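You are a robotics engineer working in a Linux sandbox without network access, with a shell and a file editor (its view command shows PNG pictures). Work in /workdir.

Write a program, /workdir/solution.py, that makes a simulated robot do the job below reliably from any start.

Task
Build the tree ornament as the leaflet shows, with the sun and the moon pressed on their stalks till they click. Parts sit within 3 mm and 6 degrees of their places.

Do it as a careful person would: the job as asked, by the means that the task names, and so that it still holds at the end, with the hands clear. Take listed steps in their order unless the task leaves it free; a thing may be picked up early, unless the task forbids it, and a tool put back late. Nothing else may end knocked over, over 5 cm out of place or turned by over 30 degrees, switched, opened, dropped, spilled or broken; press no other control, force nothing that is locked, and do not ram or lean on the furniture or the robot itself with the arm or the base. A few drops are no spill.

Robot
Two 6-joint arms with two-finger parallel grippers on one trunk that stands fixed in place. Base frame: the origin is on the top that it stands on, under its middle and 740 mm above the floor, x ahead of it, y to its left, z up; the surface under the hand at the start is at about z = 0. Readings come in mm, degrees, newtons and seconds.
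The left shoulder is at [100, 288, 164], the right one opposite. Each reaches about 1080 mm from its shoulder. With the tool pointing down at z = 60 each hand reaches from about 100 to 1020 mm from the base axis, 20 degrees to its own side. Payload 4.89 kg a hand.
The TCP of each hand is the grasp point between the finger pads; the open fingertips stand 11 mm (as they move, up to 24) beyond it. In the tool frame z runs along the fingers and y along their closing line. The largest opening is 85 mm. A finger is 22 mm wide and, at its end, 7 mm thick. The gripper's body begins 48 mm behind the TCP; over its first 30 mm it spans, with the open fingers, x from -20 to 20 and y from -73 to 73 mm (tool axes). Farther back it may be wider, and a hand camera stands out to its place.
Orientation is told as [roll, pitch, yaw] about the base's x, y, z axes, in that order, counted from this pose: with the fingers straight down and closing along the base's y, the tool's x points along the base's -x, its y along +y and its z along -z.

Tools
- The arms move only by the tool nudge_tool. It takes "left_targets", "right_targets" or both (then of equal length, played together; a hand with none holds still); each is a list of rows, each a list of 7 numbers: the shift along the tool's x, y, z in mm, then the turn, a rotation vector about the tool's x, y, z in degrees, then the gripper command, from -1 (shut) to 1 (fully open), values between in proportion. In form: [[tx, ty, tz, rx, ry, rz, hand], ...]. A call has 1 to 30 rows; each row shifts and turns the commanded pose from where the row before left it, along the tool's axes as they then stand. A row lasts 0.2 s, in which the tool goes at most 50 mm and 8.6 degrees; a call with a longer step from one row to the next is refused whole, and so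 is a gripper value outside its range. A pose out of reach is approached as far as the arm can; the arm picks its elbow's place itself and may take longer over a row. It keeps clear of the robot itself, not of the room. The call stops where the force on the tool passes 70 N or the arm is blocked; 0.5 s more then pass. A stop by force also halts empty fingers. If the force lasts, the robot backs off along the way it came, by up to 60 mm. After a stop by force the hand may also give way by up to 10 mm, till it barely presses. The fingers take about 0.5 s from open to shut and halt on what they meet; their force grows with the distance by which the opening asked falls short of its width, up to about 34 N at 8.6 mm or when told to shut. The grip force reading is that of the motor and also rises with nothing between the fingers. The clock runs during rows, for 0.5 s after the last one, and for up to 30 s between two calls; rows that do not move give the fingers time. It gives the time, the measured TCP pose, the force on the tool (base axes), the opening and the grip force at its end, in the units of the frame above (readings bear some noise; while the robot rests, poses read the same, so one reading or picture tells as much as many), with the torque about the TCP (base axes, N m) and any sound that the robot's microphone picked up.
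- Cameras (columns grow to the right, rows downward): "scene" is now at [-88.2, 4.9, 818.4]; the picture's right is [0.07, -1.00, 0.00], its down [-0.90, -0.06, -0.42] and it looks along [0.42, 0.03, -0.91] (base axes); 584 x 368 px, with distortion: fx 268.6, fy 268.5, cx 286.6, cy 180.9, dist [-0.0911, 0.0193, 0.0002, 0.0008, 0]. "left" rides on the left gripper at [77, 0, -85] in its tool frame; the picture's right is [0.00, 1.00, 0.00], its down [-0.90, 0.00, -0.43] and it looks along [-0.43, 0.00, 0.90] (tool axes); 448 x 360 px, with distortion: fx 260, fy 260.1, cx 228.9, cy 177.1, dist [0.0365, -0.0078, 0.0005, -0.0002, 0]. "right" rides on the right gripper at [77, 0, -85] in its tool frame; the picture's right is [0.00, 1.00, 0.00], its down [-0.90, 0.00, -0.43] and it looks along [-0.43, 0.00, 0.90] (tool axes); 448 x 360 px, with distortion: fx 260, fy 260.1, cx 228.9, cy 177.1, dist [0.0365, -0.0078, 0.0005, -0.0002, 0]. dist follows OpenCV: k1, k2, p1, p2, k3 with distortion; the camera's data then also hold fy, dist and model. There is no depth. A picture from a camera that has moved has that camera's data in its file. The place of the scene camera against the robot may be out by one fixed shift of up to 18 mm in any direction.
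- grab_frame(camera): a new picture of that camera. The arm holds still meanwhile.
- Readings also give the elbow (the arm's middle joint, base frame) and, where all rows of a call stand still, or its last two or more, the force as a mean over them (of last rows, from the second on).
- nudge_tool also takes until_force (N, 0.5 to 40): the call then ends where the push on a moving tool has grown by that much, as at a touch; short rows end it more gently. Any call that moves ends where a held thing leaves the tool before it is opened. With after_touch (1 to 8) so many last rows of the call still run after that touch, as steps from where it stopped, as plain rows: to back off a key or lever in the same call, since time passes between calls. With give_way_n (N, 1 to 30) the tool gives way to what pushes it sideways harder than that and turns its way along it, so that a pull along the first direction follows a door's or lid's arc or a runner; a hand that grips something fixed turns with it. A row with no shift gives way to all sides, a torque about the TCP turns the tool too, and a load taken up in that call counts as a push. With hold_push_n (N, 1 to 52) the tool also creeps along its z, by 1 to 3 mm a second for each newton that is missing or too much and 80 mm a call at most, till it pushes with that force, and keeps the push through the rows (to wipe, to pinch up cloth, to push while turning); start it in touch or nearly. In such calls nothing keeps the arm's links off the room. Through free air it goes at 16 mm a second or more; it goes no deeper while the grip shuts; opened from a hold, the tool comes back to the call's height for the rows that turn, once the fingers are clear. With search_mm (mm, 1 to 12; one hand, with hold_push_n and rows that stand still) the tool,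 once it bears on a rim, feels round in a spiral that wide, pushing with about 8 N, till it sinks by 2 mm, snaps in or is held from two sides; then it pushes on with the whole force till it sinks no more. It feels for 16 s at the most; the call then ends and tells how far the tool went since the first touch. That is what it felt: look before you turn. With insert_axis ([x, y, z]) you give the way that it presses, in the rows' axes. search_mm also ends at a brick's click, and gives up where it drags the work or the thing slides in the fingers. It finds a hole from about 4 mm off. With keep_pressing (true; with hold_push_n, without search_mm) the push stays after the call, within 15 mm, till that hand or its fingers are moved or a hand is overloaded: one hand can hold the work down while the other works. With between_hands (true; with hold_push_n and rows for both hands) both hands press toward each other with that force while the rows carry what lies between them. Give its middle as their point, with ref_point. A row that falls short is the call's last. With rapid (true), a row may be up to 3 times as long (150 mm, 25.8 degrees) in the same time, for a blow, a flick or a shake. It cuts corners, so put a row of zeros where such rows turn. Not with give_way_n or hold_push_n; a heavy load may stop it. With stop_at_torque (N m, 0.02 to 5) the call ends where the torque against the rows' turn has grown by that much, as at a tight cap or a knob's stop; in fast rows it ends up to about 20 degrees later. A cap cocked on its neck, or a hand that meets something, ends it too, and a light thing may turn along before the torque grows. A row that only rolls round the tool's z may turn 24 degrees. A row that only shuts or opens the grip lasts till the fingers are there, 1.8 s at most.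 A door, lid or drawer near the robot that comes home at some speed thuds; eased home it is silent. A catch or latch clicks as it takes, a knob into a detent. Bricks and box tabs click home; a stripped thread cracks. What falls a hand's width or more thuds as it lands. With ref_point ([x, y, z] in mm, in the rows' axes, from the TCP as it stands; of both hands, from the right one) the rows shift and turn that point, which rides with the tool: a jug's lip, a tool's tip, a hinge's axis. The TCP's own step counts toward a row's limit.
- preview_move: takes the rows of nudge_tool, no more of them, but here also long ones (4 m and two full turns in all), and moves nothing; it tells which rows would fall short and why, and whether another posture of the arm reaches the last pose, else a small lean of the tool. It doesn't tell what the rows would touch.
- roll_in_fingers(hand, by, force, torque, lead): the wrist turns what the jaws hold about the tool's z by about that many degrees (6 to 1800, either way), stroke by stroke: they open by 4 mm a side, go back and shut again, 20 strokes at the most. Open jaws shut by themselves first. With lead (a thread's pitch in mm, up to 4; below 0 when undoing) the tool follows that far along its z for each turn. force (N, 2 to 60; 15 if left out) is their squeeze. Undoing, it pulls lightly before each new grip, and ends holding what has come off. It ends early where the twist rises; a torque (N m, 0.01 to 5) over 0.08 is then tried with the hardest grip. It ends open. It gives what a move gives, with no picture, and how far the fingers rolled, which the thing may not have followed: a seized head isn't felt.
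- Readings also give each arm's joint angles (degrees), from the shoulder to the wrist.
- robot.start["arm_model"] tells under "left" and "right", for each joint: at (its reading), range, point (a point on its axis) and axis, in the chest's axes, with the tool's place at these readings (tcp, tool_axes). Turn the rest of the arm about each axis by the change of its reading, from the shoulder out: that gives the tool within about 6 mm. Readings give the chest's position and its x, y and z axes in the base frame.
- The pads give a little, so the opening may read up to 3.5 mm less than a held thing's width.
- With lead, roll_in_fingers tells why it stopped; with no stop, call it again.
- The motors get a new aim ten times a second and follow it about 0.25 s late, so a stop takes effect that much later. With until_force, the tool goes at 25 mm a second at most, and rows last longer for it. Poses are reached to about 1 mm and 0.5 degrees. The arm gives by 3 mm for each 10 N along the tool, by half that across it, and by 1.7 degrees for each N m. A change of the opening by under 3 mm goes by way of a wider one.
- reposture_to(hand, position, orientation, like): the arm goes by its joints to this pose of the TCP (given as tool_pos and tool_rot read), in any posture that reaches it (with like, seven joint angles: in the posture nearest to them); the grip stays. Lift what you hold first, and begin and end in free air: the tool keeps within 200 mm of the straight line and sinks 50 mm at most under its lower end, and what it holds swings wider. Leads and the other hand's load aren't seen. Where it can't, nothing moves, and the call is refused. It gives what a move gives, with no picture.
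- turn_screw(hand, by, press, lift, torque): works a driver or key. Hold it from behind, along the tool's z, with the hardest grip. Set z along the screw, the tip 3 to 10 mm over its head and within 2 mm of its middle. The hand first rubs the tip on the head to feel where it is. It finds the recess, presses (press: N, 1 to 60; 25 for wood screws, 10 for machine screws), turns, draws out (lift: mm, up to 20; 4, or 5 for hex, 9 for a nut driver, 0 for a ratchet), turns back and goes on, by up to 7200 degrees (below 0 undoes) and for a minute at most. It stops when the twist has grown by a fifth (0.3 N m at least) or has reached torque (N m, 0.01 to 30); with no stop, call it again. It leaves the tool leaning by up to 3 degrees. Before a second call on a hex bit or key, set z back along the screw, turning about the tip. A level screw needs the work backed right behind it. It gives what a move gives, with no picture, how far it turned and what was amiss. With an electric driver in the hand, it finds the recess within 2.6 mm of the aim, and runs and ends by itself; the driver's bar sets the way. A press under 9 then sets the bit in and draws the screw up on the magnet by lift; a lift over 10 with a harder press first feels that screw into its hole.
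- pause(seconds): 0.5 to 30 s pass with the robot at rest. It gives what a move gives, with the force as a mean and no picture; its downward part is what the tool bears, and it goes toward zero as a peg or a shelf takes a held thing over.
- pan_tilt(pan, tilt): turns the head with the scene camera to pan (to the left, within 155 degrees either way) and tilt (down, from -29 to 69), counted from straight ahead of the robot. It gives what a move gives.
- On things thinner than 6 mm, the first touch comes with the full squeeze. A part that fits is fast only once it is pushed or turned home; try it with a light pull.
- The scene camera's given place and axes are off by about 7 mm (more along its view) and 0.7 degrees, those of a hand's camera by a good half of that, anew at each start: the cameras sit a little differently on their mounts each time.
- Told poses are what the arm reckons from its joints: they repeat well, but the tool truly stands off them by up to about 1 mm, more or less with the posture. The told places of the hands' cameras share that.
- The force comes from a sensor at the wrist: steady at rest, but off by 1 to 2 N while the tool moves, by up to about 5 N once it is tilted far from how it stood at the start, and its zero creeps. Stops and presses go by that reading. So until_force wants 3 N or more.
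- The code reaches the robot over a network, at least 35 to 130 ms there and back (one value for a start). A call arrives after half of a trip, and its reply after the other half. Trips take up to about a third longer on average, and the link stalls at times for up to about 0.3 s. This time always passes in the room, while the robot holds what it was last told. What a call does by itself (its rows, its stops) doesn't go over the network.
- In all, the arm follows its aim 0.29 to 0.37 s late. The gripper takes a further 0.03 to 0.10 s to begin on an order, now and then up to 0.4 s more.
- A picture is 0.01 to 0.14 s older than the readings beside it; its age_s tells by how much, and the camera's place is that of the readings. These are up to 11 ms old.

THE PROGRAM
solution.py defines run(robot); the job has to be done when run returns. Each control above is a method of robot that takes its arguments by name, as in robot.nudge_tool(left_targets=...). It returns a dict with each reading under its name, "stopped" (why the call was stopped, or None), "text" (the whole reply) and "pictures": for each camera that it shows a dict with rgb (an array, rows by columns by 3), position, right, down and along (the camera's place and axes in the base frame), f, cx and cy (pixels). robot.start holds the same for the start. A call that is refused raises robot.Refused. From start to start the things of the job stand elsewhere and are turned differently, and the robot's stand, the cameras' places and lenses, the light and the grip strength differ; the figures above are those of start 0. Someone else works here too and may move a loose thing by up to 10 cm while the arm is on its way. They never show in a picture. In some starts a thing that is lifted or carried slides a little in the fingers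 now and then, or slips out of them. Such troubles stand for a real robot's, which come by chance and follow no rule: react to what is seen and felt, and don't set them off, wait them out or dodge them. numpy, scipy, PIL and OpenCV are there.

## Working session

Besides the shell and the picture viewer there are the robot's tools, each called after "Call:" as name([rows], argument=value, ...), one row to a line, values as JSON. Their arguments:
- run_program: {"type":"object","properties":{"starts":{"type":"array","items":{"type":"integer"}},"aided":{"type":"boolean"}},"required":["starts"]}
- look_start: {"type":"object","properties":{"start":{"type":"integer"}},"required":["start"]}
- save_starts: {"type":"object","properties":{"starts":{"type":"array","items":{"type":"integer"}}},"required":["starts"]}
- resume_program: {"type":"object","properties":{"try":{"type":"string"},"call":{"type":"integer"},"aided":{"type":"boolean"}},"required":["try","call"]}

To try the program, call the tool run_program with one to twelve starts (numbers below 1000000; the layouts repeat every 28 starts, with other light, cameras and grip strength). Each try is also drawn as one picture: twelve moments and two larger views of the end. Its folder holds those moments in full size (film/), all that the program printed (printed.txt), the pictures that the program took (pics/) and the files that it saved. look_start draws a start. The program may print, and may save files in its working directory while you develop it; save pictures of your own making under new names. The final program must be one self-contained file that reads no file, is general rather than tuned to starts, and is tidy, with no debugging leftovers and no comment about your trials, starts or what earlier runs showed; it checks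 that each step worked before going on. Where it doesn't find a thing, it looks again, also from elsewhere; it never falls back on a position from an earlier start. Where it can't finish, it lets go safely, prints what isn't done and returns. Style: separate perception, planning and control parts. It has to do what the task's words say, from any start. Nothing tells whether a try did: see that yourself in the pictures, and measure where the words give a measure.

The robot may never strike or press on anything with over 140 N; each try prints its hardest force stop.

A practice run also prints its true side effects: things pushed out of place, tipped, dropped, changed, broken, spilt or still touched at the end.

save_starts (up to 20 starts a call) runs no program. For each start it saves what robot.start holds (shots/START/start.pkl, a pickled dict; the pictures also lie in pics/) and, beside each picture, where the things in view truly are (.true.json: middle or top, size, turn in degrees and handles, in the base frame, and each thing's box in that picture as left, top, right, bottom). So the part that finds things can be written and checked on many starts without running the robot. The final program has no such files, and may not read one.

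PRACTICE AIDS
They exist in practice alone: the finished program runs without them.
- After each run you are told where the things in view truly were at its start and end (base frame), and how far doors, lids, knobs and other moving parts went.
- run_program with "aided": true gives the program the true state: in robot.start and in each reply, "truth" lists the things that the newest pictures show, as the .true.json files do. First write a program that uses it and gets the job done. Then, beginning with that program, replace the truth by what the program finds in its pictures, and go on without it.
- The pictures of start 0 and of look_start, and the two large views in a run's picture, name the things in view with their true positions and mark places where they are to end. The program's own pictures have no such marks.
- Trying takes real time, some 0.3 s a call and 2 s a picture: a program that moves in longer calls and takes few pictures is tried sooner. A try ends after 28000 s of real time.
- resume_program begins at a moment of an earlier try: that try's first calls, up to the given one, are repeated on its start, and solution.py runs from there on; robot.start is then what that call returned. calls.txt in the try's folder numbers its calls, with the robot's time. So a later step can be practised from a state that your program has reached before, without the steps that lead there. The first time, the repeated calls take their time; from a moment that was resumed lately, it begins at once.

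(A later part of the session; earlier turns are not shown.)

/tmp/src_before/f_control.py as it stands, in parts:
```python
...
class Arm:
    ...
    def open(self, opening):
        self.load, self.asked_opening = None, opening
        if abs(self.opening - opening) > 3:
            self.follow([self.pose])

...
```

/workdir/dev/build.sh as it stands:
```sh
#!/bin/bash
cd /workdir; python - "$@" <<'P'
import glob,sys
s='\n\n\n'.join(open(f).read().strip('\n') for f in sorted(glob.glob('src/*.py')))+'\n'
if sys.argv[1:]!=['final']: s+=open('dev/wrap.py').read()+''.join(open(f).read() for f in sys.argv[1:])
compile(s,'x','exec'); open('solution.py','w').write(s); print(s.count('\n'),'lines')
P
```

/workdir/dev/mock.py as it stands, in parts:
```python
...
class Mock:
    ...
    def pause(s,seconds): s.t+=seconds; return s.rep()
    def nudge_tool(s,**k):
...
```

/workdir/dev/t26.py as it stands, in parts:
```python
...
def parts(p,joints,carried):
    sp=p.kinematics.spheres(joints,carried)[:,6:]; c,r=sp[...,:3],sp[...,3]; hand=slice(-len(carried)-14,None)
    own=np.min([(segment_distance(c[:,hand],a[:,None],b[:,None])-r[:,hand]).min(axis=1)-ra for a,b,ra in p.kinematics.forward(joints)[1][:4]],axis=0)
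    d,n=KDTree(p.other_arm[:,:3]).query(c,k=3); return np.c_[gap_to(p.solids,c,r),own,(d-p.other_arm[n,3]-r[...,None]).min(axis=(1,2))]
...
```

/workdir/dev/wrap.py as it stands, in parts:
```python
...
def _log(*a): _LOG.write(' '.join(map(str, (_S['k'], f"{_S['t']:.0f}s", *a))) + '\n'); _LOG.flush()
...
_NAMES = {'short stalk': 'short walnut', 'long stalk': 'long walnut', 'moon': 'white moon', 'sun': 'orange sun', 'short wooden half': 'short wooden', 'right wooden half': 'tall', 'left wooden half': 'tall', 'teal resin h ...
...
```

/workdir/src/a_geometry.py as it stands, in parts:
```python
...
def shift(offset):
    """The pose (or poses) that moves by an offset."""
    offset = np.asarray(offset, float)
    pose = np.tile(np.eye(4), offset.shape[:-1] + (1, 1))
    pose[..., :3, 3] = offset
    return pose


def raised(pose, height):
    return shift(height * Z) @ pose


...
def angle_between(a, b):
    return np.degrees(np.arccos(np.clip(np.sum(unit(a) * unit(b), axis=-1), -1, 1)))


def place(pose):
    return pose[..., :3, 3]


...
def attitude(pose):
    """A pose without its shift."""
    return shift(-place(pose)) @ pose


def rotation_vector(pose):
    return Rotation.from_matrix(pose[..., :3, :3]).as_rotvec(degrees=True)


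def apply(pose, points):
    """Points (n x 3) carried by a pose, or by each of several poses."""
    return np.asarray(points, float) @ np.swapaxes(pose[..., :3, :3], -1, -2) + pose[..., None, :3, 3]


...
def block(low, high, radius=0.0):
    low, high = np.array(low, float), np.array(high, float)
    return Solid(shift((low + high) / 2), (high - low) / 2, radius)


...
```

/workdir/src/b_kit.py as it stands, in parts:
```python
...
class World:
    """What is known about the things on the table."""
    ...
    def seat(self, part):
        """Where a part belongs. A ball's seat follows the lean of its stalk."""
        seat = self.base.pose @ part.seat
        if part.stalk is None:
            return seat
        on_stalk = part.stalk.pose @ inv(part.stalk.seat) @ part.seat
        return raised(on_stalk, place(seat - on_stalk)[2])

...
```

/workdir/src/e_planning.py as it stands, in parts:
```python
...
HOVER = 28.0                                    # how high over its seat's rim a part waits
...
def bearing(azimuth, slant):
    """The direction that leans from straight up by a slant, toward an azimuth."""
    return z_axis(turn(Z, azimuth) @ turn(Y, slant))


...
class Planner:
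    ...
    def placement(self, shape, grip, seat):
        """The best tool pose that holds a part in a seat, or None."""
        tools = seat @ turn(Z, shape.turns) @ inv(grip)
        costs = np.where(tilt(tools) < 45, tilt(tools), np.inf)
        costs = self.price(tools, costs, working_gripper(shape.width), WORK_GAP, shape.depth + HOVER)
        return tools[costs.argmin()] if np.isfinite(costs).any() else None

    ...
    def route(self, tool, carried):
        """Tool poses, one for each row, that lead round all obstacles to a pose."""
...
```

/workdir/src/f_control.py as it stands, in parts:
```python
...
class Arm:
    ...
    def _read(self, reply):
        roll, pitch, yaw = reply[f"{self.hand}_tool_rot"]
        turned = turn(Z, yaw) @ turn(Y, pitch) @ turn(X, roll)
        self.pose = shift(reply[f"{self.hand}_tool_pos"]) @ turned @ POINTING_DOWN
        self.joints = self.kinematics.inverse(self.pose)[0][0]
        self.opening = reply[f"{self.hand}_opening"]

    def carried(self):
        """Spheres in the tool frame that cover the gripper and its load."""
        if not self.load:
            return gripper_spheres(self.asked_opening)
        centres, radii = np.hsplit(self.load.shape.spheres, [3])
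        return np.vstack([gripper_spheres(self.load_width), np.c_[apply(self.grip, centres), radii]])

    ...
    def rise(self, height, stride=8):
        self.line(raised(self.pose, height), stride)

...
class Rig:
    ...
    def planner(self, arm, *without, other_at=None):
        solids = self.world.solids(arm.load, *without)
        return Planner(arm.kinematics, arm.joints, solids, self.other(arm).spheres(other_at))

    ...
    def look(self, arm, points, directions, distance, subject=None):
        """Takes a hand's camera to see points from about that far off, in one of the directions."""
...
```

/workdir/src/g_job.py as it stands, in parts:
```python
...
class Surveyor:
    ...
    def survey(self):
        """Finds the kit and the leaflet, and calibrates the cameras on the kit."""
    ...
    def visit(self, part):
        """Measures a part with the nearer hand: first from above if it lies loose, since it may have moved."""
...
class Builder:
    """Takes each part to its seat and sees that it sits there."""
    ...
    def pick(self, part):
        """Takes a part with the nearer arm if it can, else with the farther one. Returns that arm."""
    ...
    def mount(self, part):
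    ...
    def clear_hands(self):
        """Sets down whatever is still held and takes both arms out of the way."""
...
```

View /workdir/v/m.png

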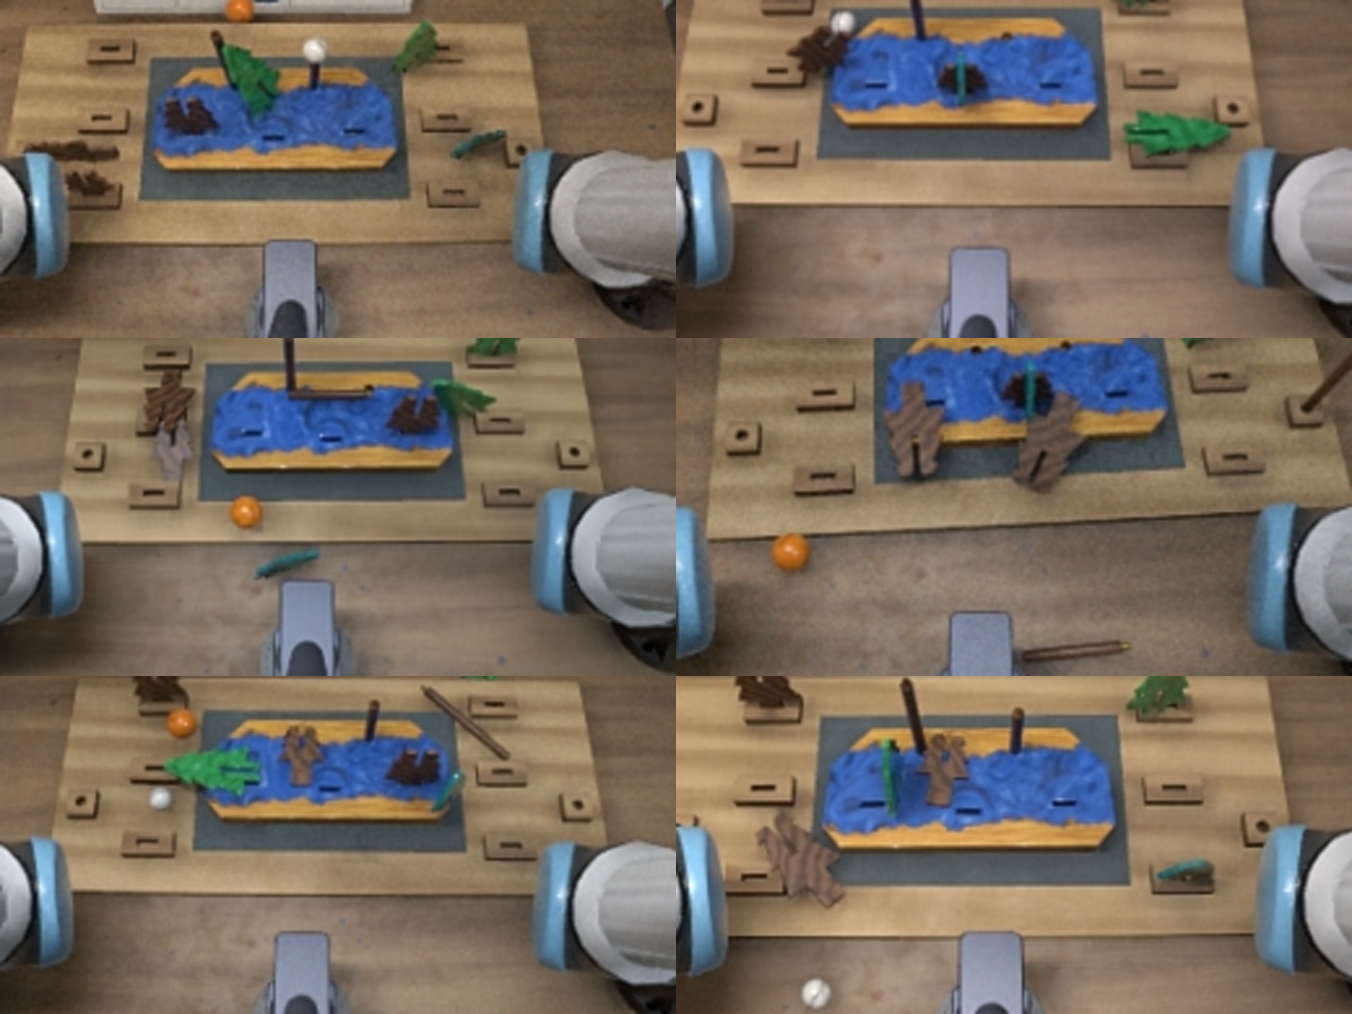

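```bash
cd /workdir && cat > /tmp/x2.py <<'P'

def _run(robot):
    b=Builder(robot); w=b.world; S=b.surveyor; rig=b.rig; S.survey(); OUT=[]; Builder.ATTEMPTS=1
    rng=np.random.default_rng(1+int(abs(robot.start['pictures']['scene']['f']*1e4+robot.start['pictures']['scene']['cx']*1e3)))
    needs={7:4,8:6,9:5}
    for i,part in enumerate(w.parts):
      try:
        if i in (2,3): continue
        can=i not in needs or w.parts[needs[i]].stands_in is w.base
        if can and rng.random()<(.5 if i<2 else .25 if i<7 else 0): b.mount(part); continue
        S.visit(part); arm=b.pick(part); tool=rig.planner(arm).placement(part.shape,arm.grip,w.seat(part))
        if tool is None: tool=shift(place(w.seat(part)))@attitude(arm.pose)
        P=rig.planner(arm).route(raised(tool,part.shape.depth+HOVER),arm.carried())[:27]; k=int(rng.integers(2,len(P)))
        P=np.vstack([P,[P[-1]]*3])[:k+2]; st=inv([arm.pose,*P[:-1]])@P; arm.asked_opening=arm.load_width+6
        cmd=np.where(np.arange(len(P))<k,-1,2*arm.asked_opening/85-1); arm.load=None; part.pose=None
        arm._read(robot.nudge_tool(**{arm.hand+'_targets':np.c_[place(st),rotation_vector(st),cmd].tolist()})); lost=place(P[k-1])
        robot.pause(seconds=3); arm.rise(40); V=[]; TT=[]
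        def rnd(c,slant,dist,n,sp):
            D=bearing(np.arange(0,360,15),slant)
            for _ in range(n):
                V.append(rig.look(arm,c[None],D,dist)); a=angle_between(D,V[-1].eye-c); D=D[a>max(sp,a.min())]; TT.extend(_S['truth'])
                if not len(D): break
        rnd(lost*(1,1,0)+50*Z,35,300,4,35); far=[v.n for v in V]
        known=[apply(p.pose,[p.shape.middle])[0] for p in w.parts if p.pose is not None]+[o['t']['centre'] for o in OUT]
        T=[t for t in TT if t['name'].startswith(_NAMES[part.name]) and min(norm(np.array(known)-t['centre'],axis=1))>6]
        if not T: _log('DROP',part.name,'UNSEEN',lost); continue
        t=T[0]; c=np.array(t['centre']); _log('DROP',part.name,k,'off',round(norm((c-lost)[:2])),'at',(c-place(w.board.pose)).round(),'tilt',t['tilt'])
        OUT.append(dict(i=i,t=t,lost=lost,poses=[x.pose for x in (w.board,w.base,w.leaflet,*w.parts)],far=far,near=[]))
        V.clear(); rnd(c+5*Z,40,220,3,50); OUT[-1]['near']=[v.n for v in V]
        if t['foot_top_z'][1]>75: World.OUT_OF_BOUNDS.append(block((*(c-place(w.board.pose))[:2]-3,t['foot_top_z'][1]-30),(*(c-place(w.board.pose))[:2]+3,t['foot_top_z'][1])))
      except Setback as e: _log('ERR',part.name,e)
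      finally: _p.dump(OUT,open('drop.dat','wb'))
      if any(a.load for a in rig.arms): b.clear_hands()
P
dev/build.sh /tmp/x2.py
```

```text
1589 lines
```

Call:
run_program(starts=[0,1,6,11,12,13,18], aided=true)

```text
start 0: the program ran to its end; ended at 485 s after 279 calls; force stops 0; side effects: none; picture: runs/017_start0/film.png
truly, at the start (base frame, mm): tall wooden tree half middle [335.0, 230.0, 66.0], turned -90.0 degrees; green resin tree half middle [335.0, -190.0, 72.0], turned -90.0 degrees; short wooden tree half middle [145.0, 230.0, 53.0], turned -90.0 degrees; teal resin tree half middle [145.0, -190.0, 54.0], turned -90.0 degrees; tall wooden tree half middle [240.0, 230.0, 66.0], turned -90.0 degrees; green resin tree half middle [240.0, -190.0, 72.0], turned -90.0 degrees; long walnut stalk middle [195.0, -275.0, 86.0], turned -90.0 degrees; orange sun ball middle [343.0, 69.0, 31.0], turned 43.0 degrees; white moon ball middle [7.0, 129.0, 13.0], turned 49.0 degrees; ornament leaflet middle [498.0, 51.0, 133.0], turned -90.0 degrees; red t-shirt middle [517.0, 427.0, 31.0], its own corners (two of the hem, then the upper outer ends) [[595.0, 434.0, 1.0], [523.0, 424.0, 1.0], [466.0, 528.0, 1.0], [571.0, 352.0, 1.0]], the middle of its top edge [433.0, 451.0, 5.0], 20% lying open; blue ornament base middle [237.0, 20.0, 28.0], turned -90.0 degrees; ornament parts board middle [235.0, 20.0, 15.0], turned -90.0 degrees
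truly, at the end (base frame, mm): tall wooden tree half middle [335.0, 230.0, 66.0], turned -90.0 degrees; green resin tree half middle [324.0, -171.0, 84.0], turned -77.0 degrees; short wooden tree half middle [246.0, 107.0, 43.0], turned -93.0 degrees; teal resin tree half middle [245.0, 28.0, 43.0], turned -103.0 degrees; tall wooden tree half middle [217.0, -75.0, 77.0], turned -90.0 degrees; green resin tree half middle [133.0, 84.0, 31.0], turned -119.0 degrees; long walnut stalk middle [277.0, 68.0, 97.0], turned -30.0 degrees; short walnut stalk middle [270.0, -67.0, 46.0], turned 165.0 degrees; orange sun ball middle [343.0, 69.0, 31.0], turned 43.0 degrees; white moon ball middle [7.0, 129.0, 13.0], turned 49.0 degrees; blue ornament base middle [237.0, 20.0, 28.0], turned -90.0 degrees; ornament parts board middle [235.0, 20.0, 15.0], turned -90.0 degrees; ornament leaflet middle [498.0, 51.0, 133.0], turned -90.0 degrees; red t-shirt middle [517.0, 427.0, 31.0], its own corners (two of the hem, then the upper outer ends) [[595.0, 434.0, 1.0], [523.0, 424.0, 1.0], [466.0, 528.0, 1.0], [571.0, 352.0, 1.0]], the middle of its top edge [433.0, 451.0, 5.0], 20% lying open
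Trying again: the left wooden half did not go into its seat.

start 1: the program ran to its end; ended at 487 s after 301 calls; force stops 0; side effects: none; picture: runs/017_start1/film.png
truly, at the start (base frame, mm): tall wooden tree half middle [385.0, 230.0, 66.0], turned -90.0 degrees; green resin tree half middle [385.0, -190.0, 72.0], turned -90.0 degrees; short wooden tree half middle [195.0, 230.0, 53.0], turned -90.0 degrees; teal resin tree half middle [195.0, -190.0, 54.0], turned -90.0 degrees; tall wooden tree half middle [290.0, 230.0, 66.0], turned -90.0 degrees; green resin tree half middle [290.0, -190.0, 72.0], turned -90.0 degrees; long walnut stalk middle [245.0, -275.0, 86.0], turned -90.0 degrees; short walnut stalk middle [245.0, 315.0, 66.0], turned -90.0 degrees; orange sun ball middle [414.0, 145.0, 31.0], turned 101.0 degrees; white moon ball middle [323.0, 207.0, 27.0], turned -167.0 degrees; ornament leaflet middle [566.0, 47.0, 133.0], turned -89.0 degrees; red t-shirt middle [568.0, 427.0, 31.0], its own corners (two of the hem, then the upper outer ends) [[645.0, 434.0, 1.0], [573.0, 424.0, 1.0], [517.0, 528.0, 1.0], [622.0, 352.0, 1.0]], the middle of its top edge [483.0, 451.0, 5.0], 20% lying open; blue ornament base middle [287.0, 20.0, 28.0], turned -90.0 degrees; ornament parts board middle [285.0, 20.0, 15.0], turned -90.0 degrees
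truly, at the end (base frame, mm): tall wooden tree half middle [206.0, 122.0, 36.0], turned -93.0 degrees; green resin tree half middle [278.0, -82.0, 98.0], turned -11.0 degrees; short wooden tree half middle [293.0, 131.0, 43.0], turned -86.0 degrees; teal resin tree half middle [250.0, -166.0, 24.0], turned -90.0 degrees; tall wooden tree half middle [338.0, 236.0, 33.0], turned -16.0 degrees; green resin tree half middle [260.0, 176.0, 40.0], turned 17.0 degrees; long walnut stalk middle [255.0, -267.0, 102.0], turned -101.0 degrees; short walnut stalk middle [327.0, -28.0, 77.0], turned -150.0 degrees; orange sun ball middle [414.0, 145.0, 31.0], turned 101.0 degrees; white moon ball middle [323.0, 207.0, 27.0], turned -166.0 degrees; blue ornament base middle [287.0, 20.0, 28.0], turned -90.0 degrees; ornament parts board middle [285.0, 20.0, 15.0], turned -90.0 degrees; ornament leaflet middle [566.0, 47.0, 133.0], turned -89.0 degrees; red t-shirt middle [568.0, 427.0, 31.0], its own corners (two of the hem, then the upper outer ends) [[645.0, 434.0, 1.0], [573.0, 424.0, 1.0], [517.0, 528.0, 1.0], [622.0, 352.0, 1.0]], the middle of its top edge [483.0, 451.0, 5.0], 20% lying open

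start 6: the program ran to its end; ended at 512 s after 302 calls; force stops 0; side effects: none; picture: runs/017_start6/film.png
truly, at the start (base frame, mm): tall wooden tree half middle [385.0, 180.0, 66.0], turned -90.0 degrees; green resin tree half middle [385.0, -240.0, 72.0], turned -90.0 degrees; short wooden tree half middle [195.0, 180.0, 53.0], turned -90.0 degrees; teal resin tree half middle [195.0, -240.0, 54.0], turned -90.0 degrees; tall wooden tree half middle [290.0, 180.0, 66.0], turned -90.0 degrees; green resin tree half middle [290.0, -240.0, 72.0], turned -90.0 degrees; long walnut stalk middle [245.0, -325.0, 86.0], turned -90.0 degrees; short walnut stalk middle [245.0, 265.0, 66.0], turned -90.0 degrees; orange sun ball middle [83.0, 77.0, 17.0], turned 95.0 degrees; white moon ball middle [404.0, 87.0, 27.0], turned 18.0 degrees; ornament leaflet middle [554.0, -65.0, 133.0], turned -87.0 degrees; red t-shirt middle [568.0, 377.0, 31.0], its own corners (two of the hem, then the upper outer ends) [[645.0, 384.0, 1.0], [573.0, 374.0, 1.0], [517.0, 478.0, 1.0], [622.0, 302.0, 1.0]], the middle of its top edge [483.0, 401.0, 5.0], 20% lying open; blue ornament base middle [287.0, -30.0, 28.0], turned -90.0 degrees; ornament parts board middle [285.0, -30.0, 15.0], turned -90.0 degrees
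truly, at the end (base frame, mm): tall wooden tree half middle [297.0, 126.0, 40.0], turned -86.0 degrees; green resin tree half middle [323.0, -273.0, 24.0], turned -27.0 degrees; short wooden tree half middle [259.0, -30.0, 64.0], turned -90.0 degrees; teal resin tree half middle [239.0, -254.0, 22.0], turned 28.0 degrees; tall wooden tree half middle [222.0, -91.0, 43.0], turned -90.0 degrees; green resin tree half middle [265.0, -179.0, 42.0], turned -134.0 degrees; long walnut stalk middle [164.0, -341.0, 24.0], turned 89.0 degrees; short walnut stalk middle [303.0, -91.0, 46.0], turned -29.0 degrees; orange sun ball middle [83.0, 77.0, 17.0], turned 95.0 degrees; white moon ball middle [404.0, 87.0, 27.0], turned 18.0 degrees; blue ornament base middle [287.0, -30.0, 28.0], turned -90.0 degrees; ornament parts board middle [285.0, -30.0, 15.0], turned -90.0 degrees; ornament leaflet middle [554.0, -65.0, 133.0], turned -87.0 degrees; red t-shirt middle [568.0, 377.0, 31.0], its own corners (two of the hem, then the upper outer ends) [[645.0, 384.0, 1.0], [573.0, 374.0, 1.0], [517.0, 478.0, 1.0], [622.0, 302.0, 1.0]], the middle of its top edge [483.0, 401.0, 5.0], 20% lying open

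start 11: the program ran to its end; ended at 457 s after 287 calls; force stops 0; side effects: none; picture: runs/017_start11/film.png
truly, at the start (base frame, mm): tall wooden tree half middle [435.0, 180.0, 66.0], turned -90.0 degrees; green resin tree half middle [435.0, -240.0, 72.0], turned -90.0 degrees; short wooden tree half middle [245.0, 180.0, 53.0], turned -90.0 degrees; teal resin tree half middle [245.0, -240.0, 54.0], turned -90.0 degrees; tall wooden tree half middle [340.0, 180.0, 66.0], turned -90.0 degrees; green resin tree half middle [340.0, -240.0, 72.0], turned -90.0 degrees; long walnut stalk middle [295.0, -325.0, 86.0], turned -90.0 degrees; short walnut stalk middle [295.0, 265.0, 66.0], turned -90.0 degrees; orange sun ball middle [162.0, 189.0, 17.0], turned -126.0 degrees; white moon ball middle [196.0, -270.0, 27.0], turned 79.0 degrees; ornament leaflet middle [608.0, -62.0, 133.0], turned -92.0 degrees; red t-shirt middle [618.0, 377.0, 31.0], its own corners (two of the hem, then the upper outer ends) [[695.0, 384.0, 1.0], [623.0, 374.0, 1.0], [567.0, 478.0, 1.0], [672.0, 302.0, 1.0]], the middle of its top edge [533.0, 401.0, 5.0], 20% lying open; blue ornament base middle [337.0, -30.0, 28.0], turned -90.0 degrees; ornament parts board middle [335.0, -30.0, 15.0], turned -90.0 degrees
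truly, at the end (base frame, mm): tall wooden tree half middle [335.0, 124.0, 40.0], turned -88.0 degrees; green resin tree half middle [332.0, -133.0, 98.0], turned -10.0 degrees; short wooden tree half middle [309.0, -30.0, 64.0], turned -90.0 degrees; teal resin tree half middle [300.0, -216.0, 24.0], turned -90.0 degrees; tall wooden tree half middle [413.0, 122.0, 19.0], turned -96.0 degrees; green resin tree half middle [321.0, 57.0, 98.0], turned -4.0 degrees; long walnut stalk middle [424.0, -173.0, 22.0], turned -37.0 degrees; short walnut stalk middle [377.0, -78.0, 77.0], turned -120.0 degrees; orange sun ball middle [162.0, 189.0, 17.0], turned -126.0 degrees; white moon ball middle [196.0, -270.0, 27.0], turned 79.0 degrees; blue ornament base middle [337.0, -30.0, 28.0], turned -90.0 degrees; ornament parts board middle [335.0, -30.0, 15.0], turned -90.0 degrees; ornament leaflet middle [608.0, -62.0, 133.0], turned -92.0 degrees; red t-shirt middle [618.0, 377.0, 31.0], its own corners (two of the hem, then the upper outer ends) [[695.0, 384.0, 1.0], [623.0, 374.0, 1.0], [567.0, 478.0, 1.0], [672.0, 302.0, 1.0]], the middle of its top edge [533.0, 401.0, 5.0], 20% lying open

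start 12: the program ran to its end; ended at 485 s after 293 calls; force stops 0; side effects: none; picture: runs/017_start12/film.png
truly, at the start (base frame, mm): tall wooden tree half middle [385.0, 180.0, 66.0], turned -90.0 degrees; green resin tree half middle [385.0, -240.0, 72.0], turned -90.0 degrees; short wooden tree half middle [195.0, 180.0, 53.0], turned -90.0 degrees; teal resin tree half middle [195.0, -240.0, 54.0], turned -90.0 degrees; tall wooden tree half middle [290.0, 180.0, 66.0], turned -90.0 degrees; green resin tree half middle [290.0, -240.0, 72.0], turned -90.0 degrees; long walnut stalk middle [245.0, -325.0, 86.0], turned -90.0 degrees; short walnut stalk middle [245.0, 265.0, 66.0], turned -90.0 degrees; white moon ball middle [392.0, -40.0, 27.0], turned -171.0 degrees; ornament leaflet middle [559.0, -70.0, 133.0], turned -92.0 degrees; red t-shirt middle [568.0, 377.0, 31.0], its own corners (two of the hem, then the upper outer ends) [[645.0, 384.0, 1.0], [573.0, 374.0, 1.0], [517.0, 478.0, 1.0], [622.0, 302.0, 1.0]], the middle of its top edge [483.0, 401.0, 5.0], 20% lying open; blue ornament base middle [287.0, -30.0, 28.0], turned -90.0 degrees; ornament parts board middle [285.0, -30.0, 15.0], turned -90.0 degrees
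truly, at the end (base frame, mm): tall wooden tree half middle [292.0, 122.0, 43.0], turned -86.0 degrees; green resin tree half middle [345.0, -183.0, 74.0], turned -53.0 degrees; short wooden tree half middle [258.0, -30.0, 64.0], turned -90.0 degrees; teal resin tree half middle [208.0, -186.0, 37.0], turned -44.0 degrees; tall wooden tree half middle [126.0, -55.0, 14.0], turned -61.0 degrees; green resin tree half middle [306.0, 71.0, 47.0], turned -14.0 degrees; long walnut stalk middle [381.0, -116.0, 22.0], turned 155.0 degrees; short walnut stalk middle [327.0, -78.0, 77.0], turned -120.0 degrees; orange sun ball middle [189.0, 299.0, 31.0], turned 101.0 degrees; white moon ball middle [392.0, -40.0, 27.0], turned -171.0 degrees; blue ornament base middle [287.0, -30.0, 28.0], turned -90.0 degrees; ornament parts board middle [285.0, -30.0, 15.0], turned -90.0 degrees; ornament leaflet middle [559.0, -70.0, 133.0], turned -92.0 degrees; red t-shirt middle [568.0, 377.0, 31.0], its own corners (two of the hem, then the upper outer ends) [[645.0, 384.0, 1.0], [573.0, 374.0, 1.0], [517.0, 478.0, 1.0], [622.0, 302.0, 1.0]], the middle of its top edge [483.0, 401.0, 5.0], 20% lying open

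start 13: the program ran to its end; ended at 506 s after 313 calls; force stops 0; side effects: none; picture: runs/017_start13/film.png
truly, at the start (base frame, mm): tall wooden tree half middle [385.0, 180.0, 66.0], turned -90.0 degrees; green resin tree half middle [385.0, -240.0, 72.0], turned -90.0 degrees; short wooden tree half middle [195.0, 180.0, 53.0], turned -90.0 degrees; teal resin tree half middle [195.0, -240.0, 54.0], turned -90.0 degrees; tall wooden tree half middle [290.0, 180.0, 66.0], turned -90.0 degrees; green resin tree half middle [290.0, -240.0, 72.0], turned -90.0 degrees; long walnut stalk middle [245.0, -325.0, 86.0], turned -90.0 degrees; short walnut stalk middle [245.0, 265.0, 66.0], turned -90.0 degrees; orange sun ball middle [339.0, 225.0, 31.0], turned -43.0 degrees; white moon ball middle [240.0, 191.0, 27.0], turned 136.0 degrees; ornament leaflet middle [571.0, -1.0, 133.0], turned -89.0 degrees; red t-shirt middle [568.0, 377.0, 31.0], its own corners (two of the hem, then the upper outer ends) [[645.0, 384.0, 1.0], [573.0, 374.0, 1.0], [517.0, 478.0, 1.0], [622.0, 302.0, 1.0]], the middle of its top edge [483.0, 401.0, 5.0], 20% lying open; blue ornament base middle [287.0, -30.0, 28.0], turned -90.0 degrees; ornament parts board middle [285.0, -30.0, 15.0], turned -90.0 degrees
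truly, at the end (base frame, mm): tall wooden tree half middle [296.0, 120.0, 42.0], turned -55.0 degrees; green resin tree half middle [276.0, -62.0, 43.0], turned -3.0 degrees; short wooden tree half middle [288.0, 72.0, 49.0], turned -89.0 degrees; teal resin tree half middle [243.0, -152.0, 80.0], turned -40.0 degrees; tall wooden tree half middle [335.0, 190.0, 36.0], turned 23.0 degrees; green resin tree half middle [373.0, -114.0, 34.0], turned -62.0 degrees; long walnut stalk middle [348.0, -247.0, 21.0], turned 157.0 degrees; short walnut stalk middle [336.0, 61.0, 46.0], turned -155.0 degrees; orange sun ball middle [339.0, 226.0, 31.0], turned -45.0 degrees; white moon ball middle [240.0, 191.0, 27.0], turned 136.0 degrees; blue ornament base middle [287.0, -30.0, 28.0], turned -90.0 degrees; ornament parts board middle [285.0, -30.0, 15.0], turned -90.0 degrees; ornament leaflet middle [571.0, -1.0, 133.0], turned -89.0 degrees; red t-shirt middle [568.0, 377.0, 31.0], its own corners (two of the hem, then the upper outer ends) [[645.0, 384.0, 1.0], [573.0, 374.0, 1.0], [517.0, 478.0, 1.0], [622.0, 302.0, 1.0]], the middle of its top edge [483.0, 401.0, 5.0], 20% lying open

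start 18: the program ran to its end; ended at 495 s after 301 calls; force stops 0; side effects: none; picture: runs/017_start18/film.png
truly, at the start (base frame, mm): tall wooden tree half middle [385.0, 230.0, 66.0], turned -90.0 degrees; green resin tree half middle [385.0, -190.0, 72.0], turned -90.0 degrees; short wooden tree half middle [195.0, 230.0, 53.0], turned -90.0 degrees; teal resin tree half middle [195.0, -190.0, 54.0], turned -90.0 degrees; tall wooden tree half middle [290.0, 230.0, 66.0], turned -90.0 degrees; green resin tree half middle [290.0, -190.0, 72.0], turned -90.0 degrees; long walnut stalk middle [245.0, -275.0, 86.0], turned -90.0 degrees; short walnut stalk middle [245.0, 315.0, 66.0], turned -90.0 degrees; orange sun ball middle [402.0, 59.0, 31.0], turned -60.0 degrees; white moon ball middle [101.0, 189.0, 13.0], turned -38.0 degrees; ornament leaflet middle [563.0, 54.0, 133.0], turned -85.0 degrees; red t-shirt middle [568.0, 427.0, 31.0], its own corners (two of the hem, then the upper outer ends) [[645.0, 434.0, 1.0], [573.0, 424.0, 1.0], [517.0, 528.0, 1.0], [622.0, 352.0, 1.0]], the middle of its top edge [483.0, 451.0, 5.0], 20% lying open; blue ornament base middle [287.0, 20.0, 28.0], turned -90.0 degrees; ornament parts board middle [285.0, 20.0, 15.0], turned -90.0 degrees
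truly, at the end (base frame, mm): tall wooden tree half middle [228.0, 178.0, 33.0], turned -96.0 degrees; green resin tree half middle [310.0, -102.0, 98.0], turned -26.0 degrees; short wooden tree half middle [296.0, 106.0, 43.0], turned -89.0 degrees; teal resin tree half middle [243.0, -211.0, 36.0], turned 112.0 degrees; tall wooden tree half middle [210.0, 38.0, 38.0], turned -90.0 degrees; green resin tree half middle [285.0, 73.0, 98.0], turned -11.0 degrees; long walnut stalk middle [327.0, 68.0, 97.0], turned -29.0 degrees; short walnut stalk middle [318.0, 143.0, 92.0], turned -101.0 degrees; orange sun ball middle [402.0, 59.0, 31.0], turned -60.0 degrees; white moon ball middle [101.0, 189.0, 13.0], turned -38.0 degrees; blue ornament base middle [287.0, 20.0, 28.0], turned -90.0 degrees; ornament parts board middle [285.0, 20.0, 15.0], turned -90.0 degrees; ornament leaflet middle [563.0, 54.0, 133.0], turned -85.0 degrees; red t-shirt middle [568.0, 427.0, 31.0], its own corners (two of the hem, then the upper outer ends) [[645.0, 434.0, 1.0], [573.0, 424.0, 1.0], [517.0, 528.0, 1.0], [622.0, 352.0, 1.0]], the middle of its top edge [483.0, 451.0, 5.0], 20% lying open
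```

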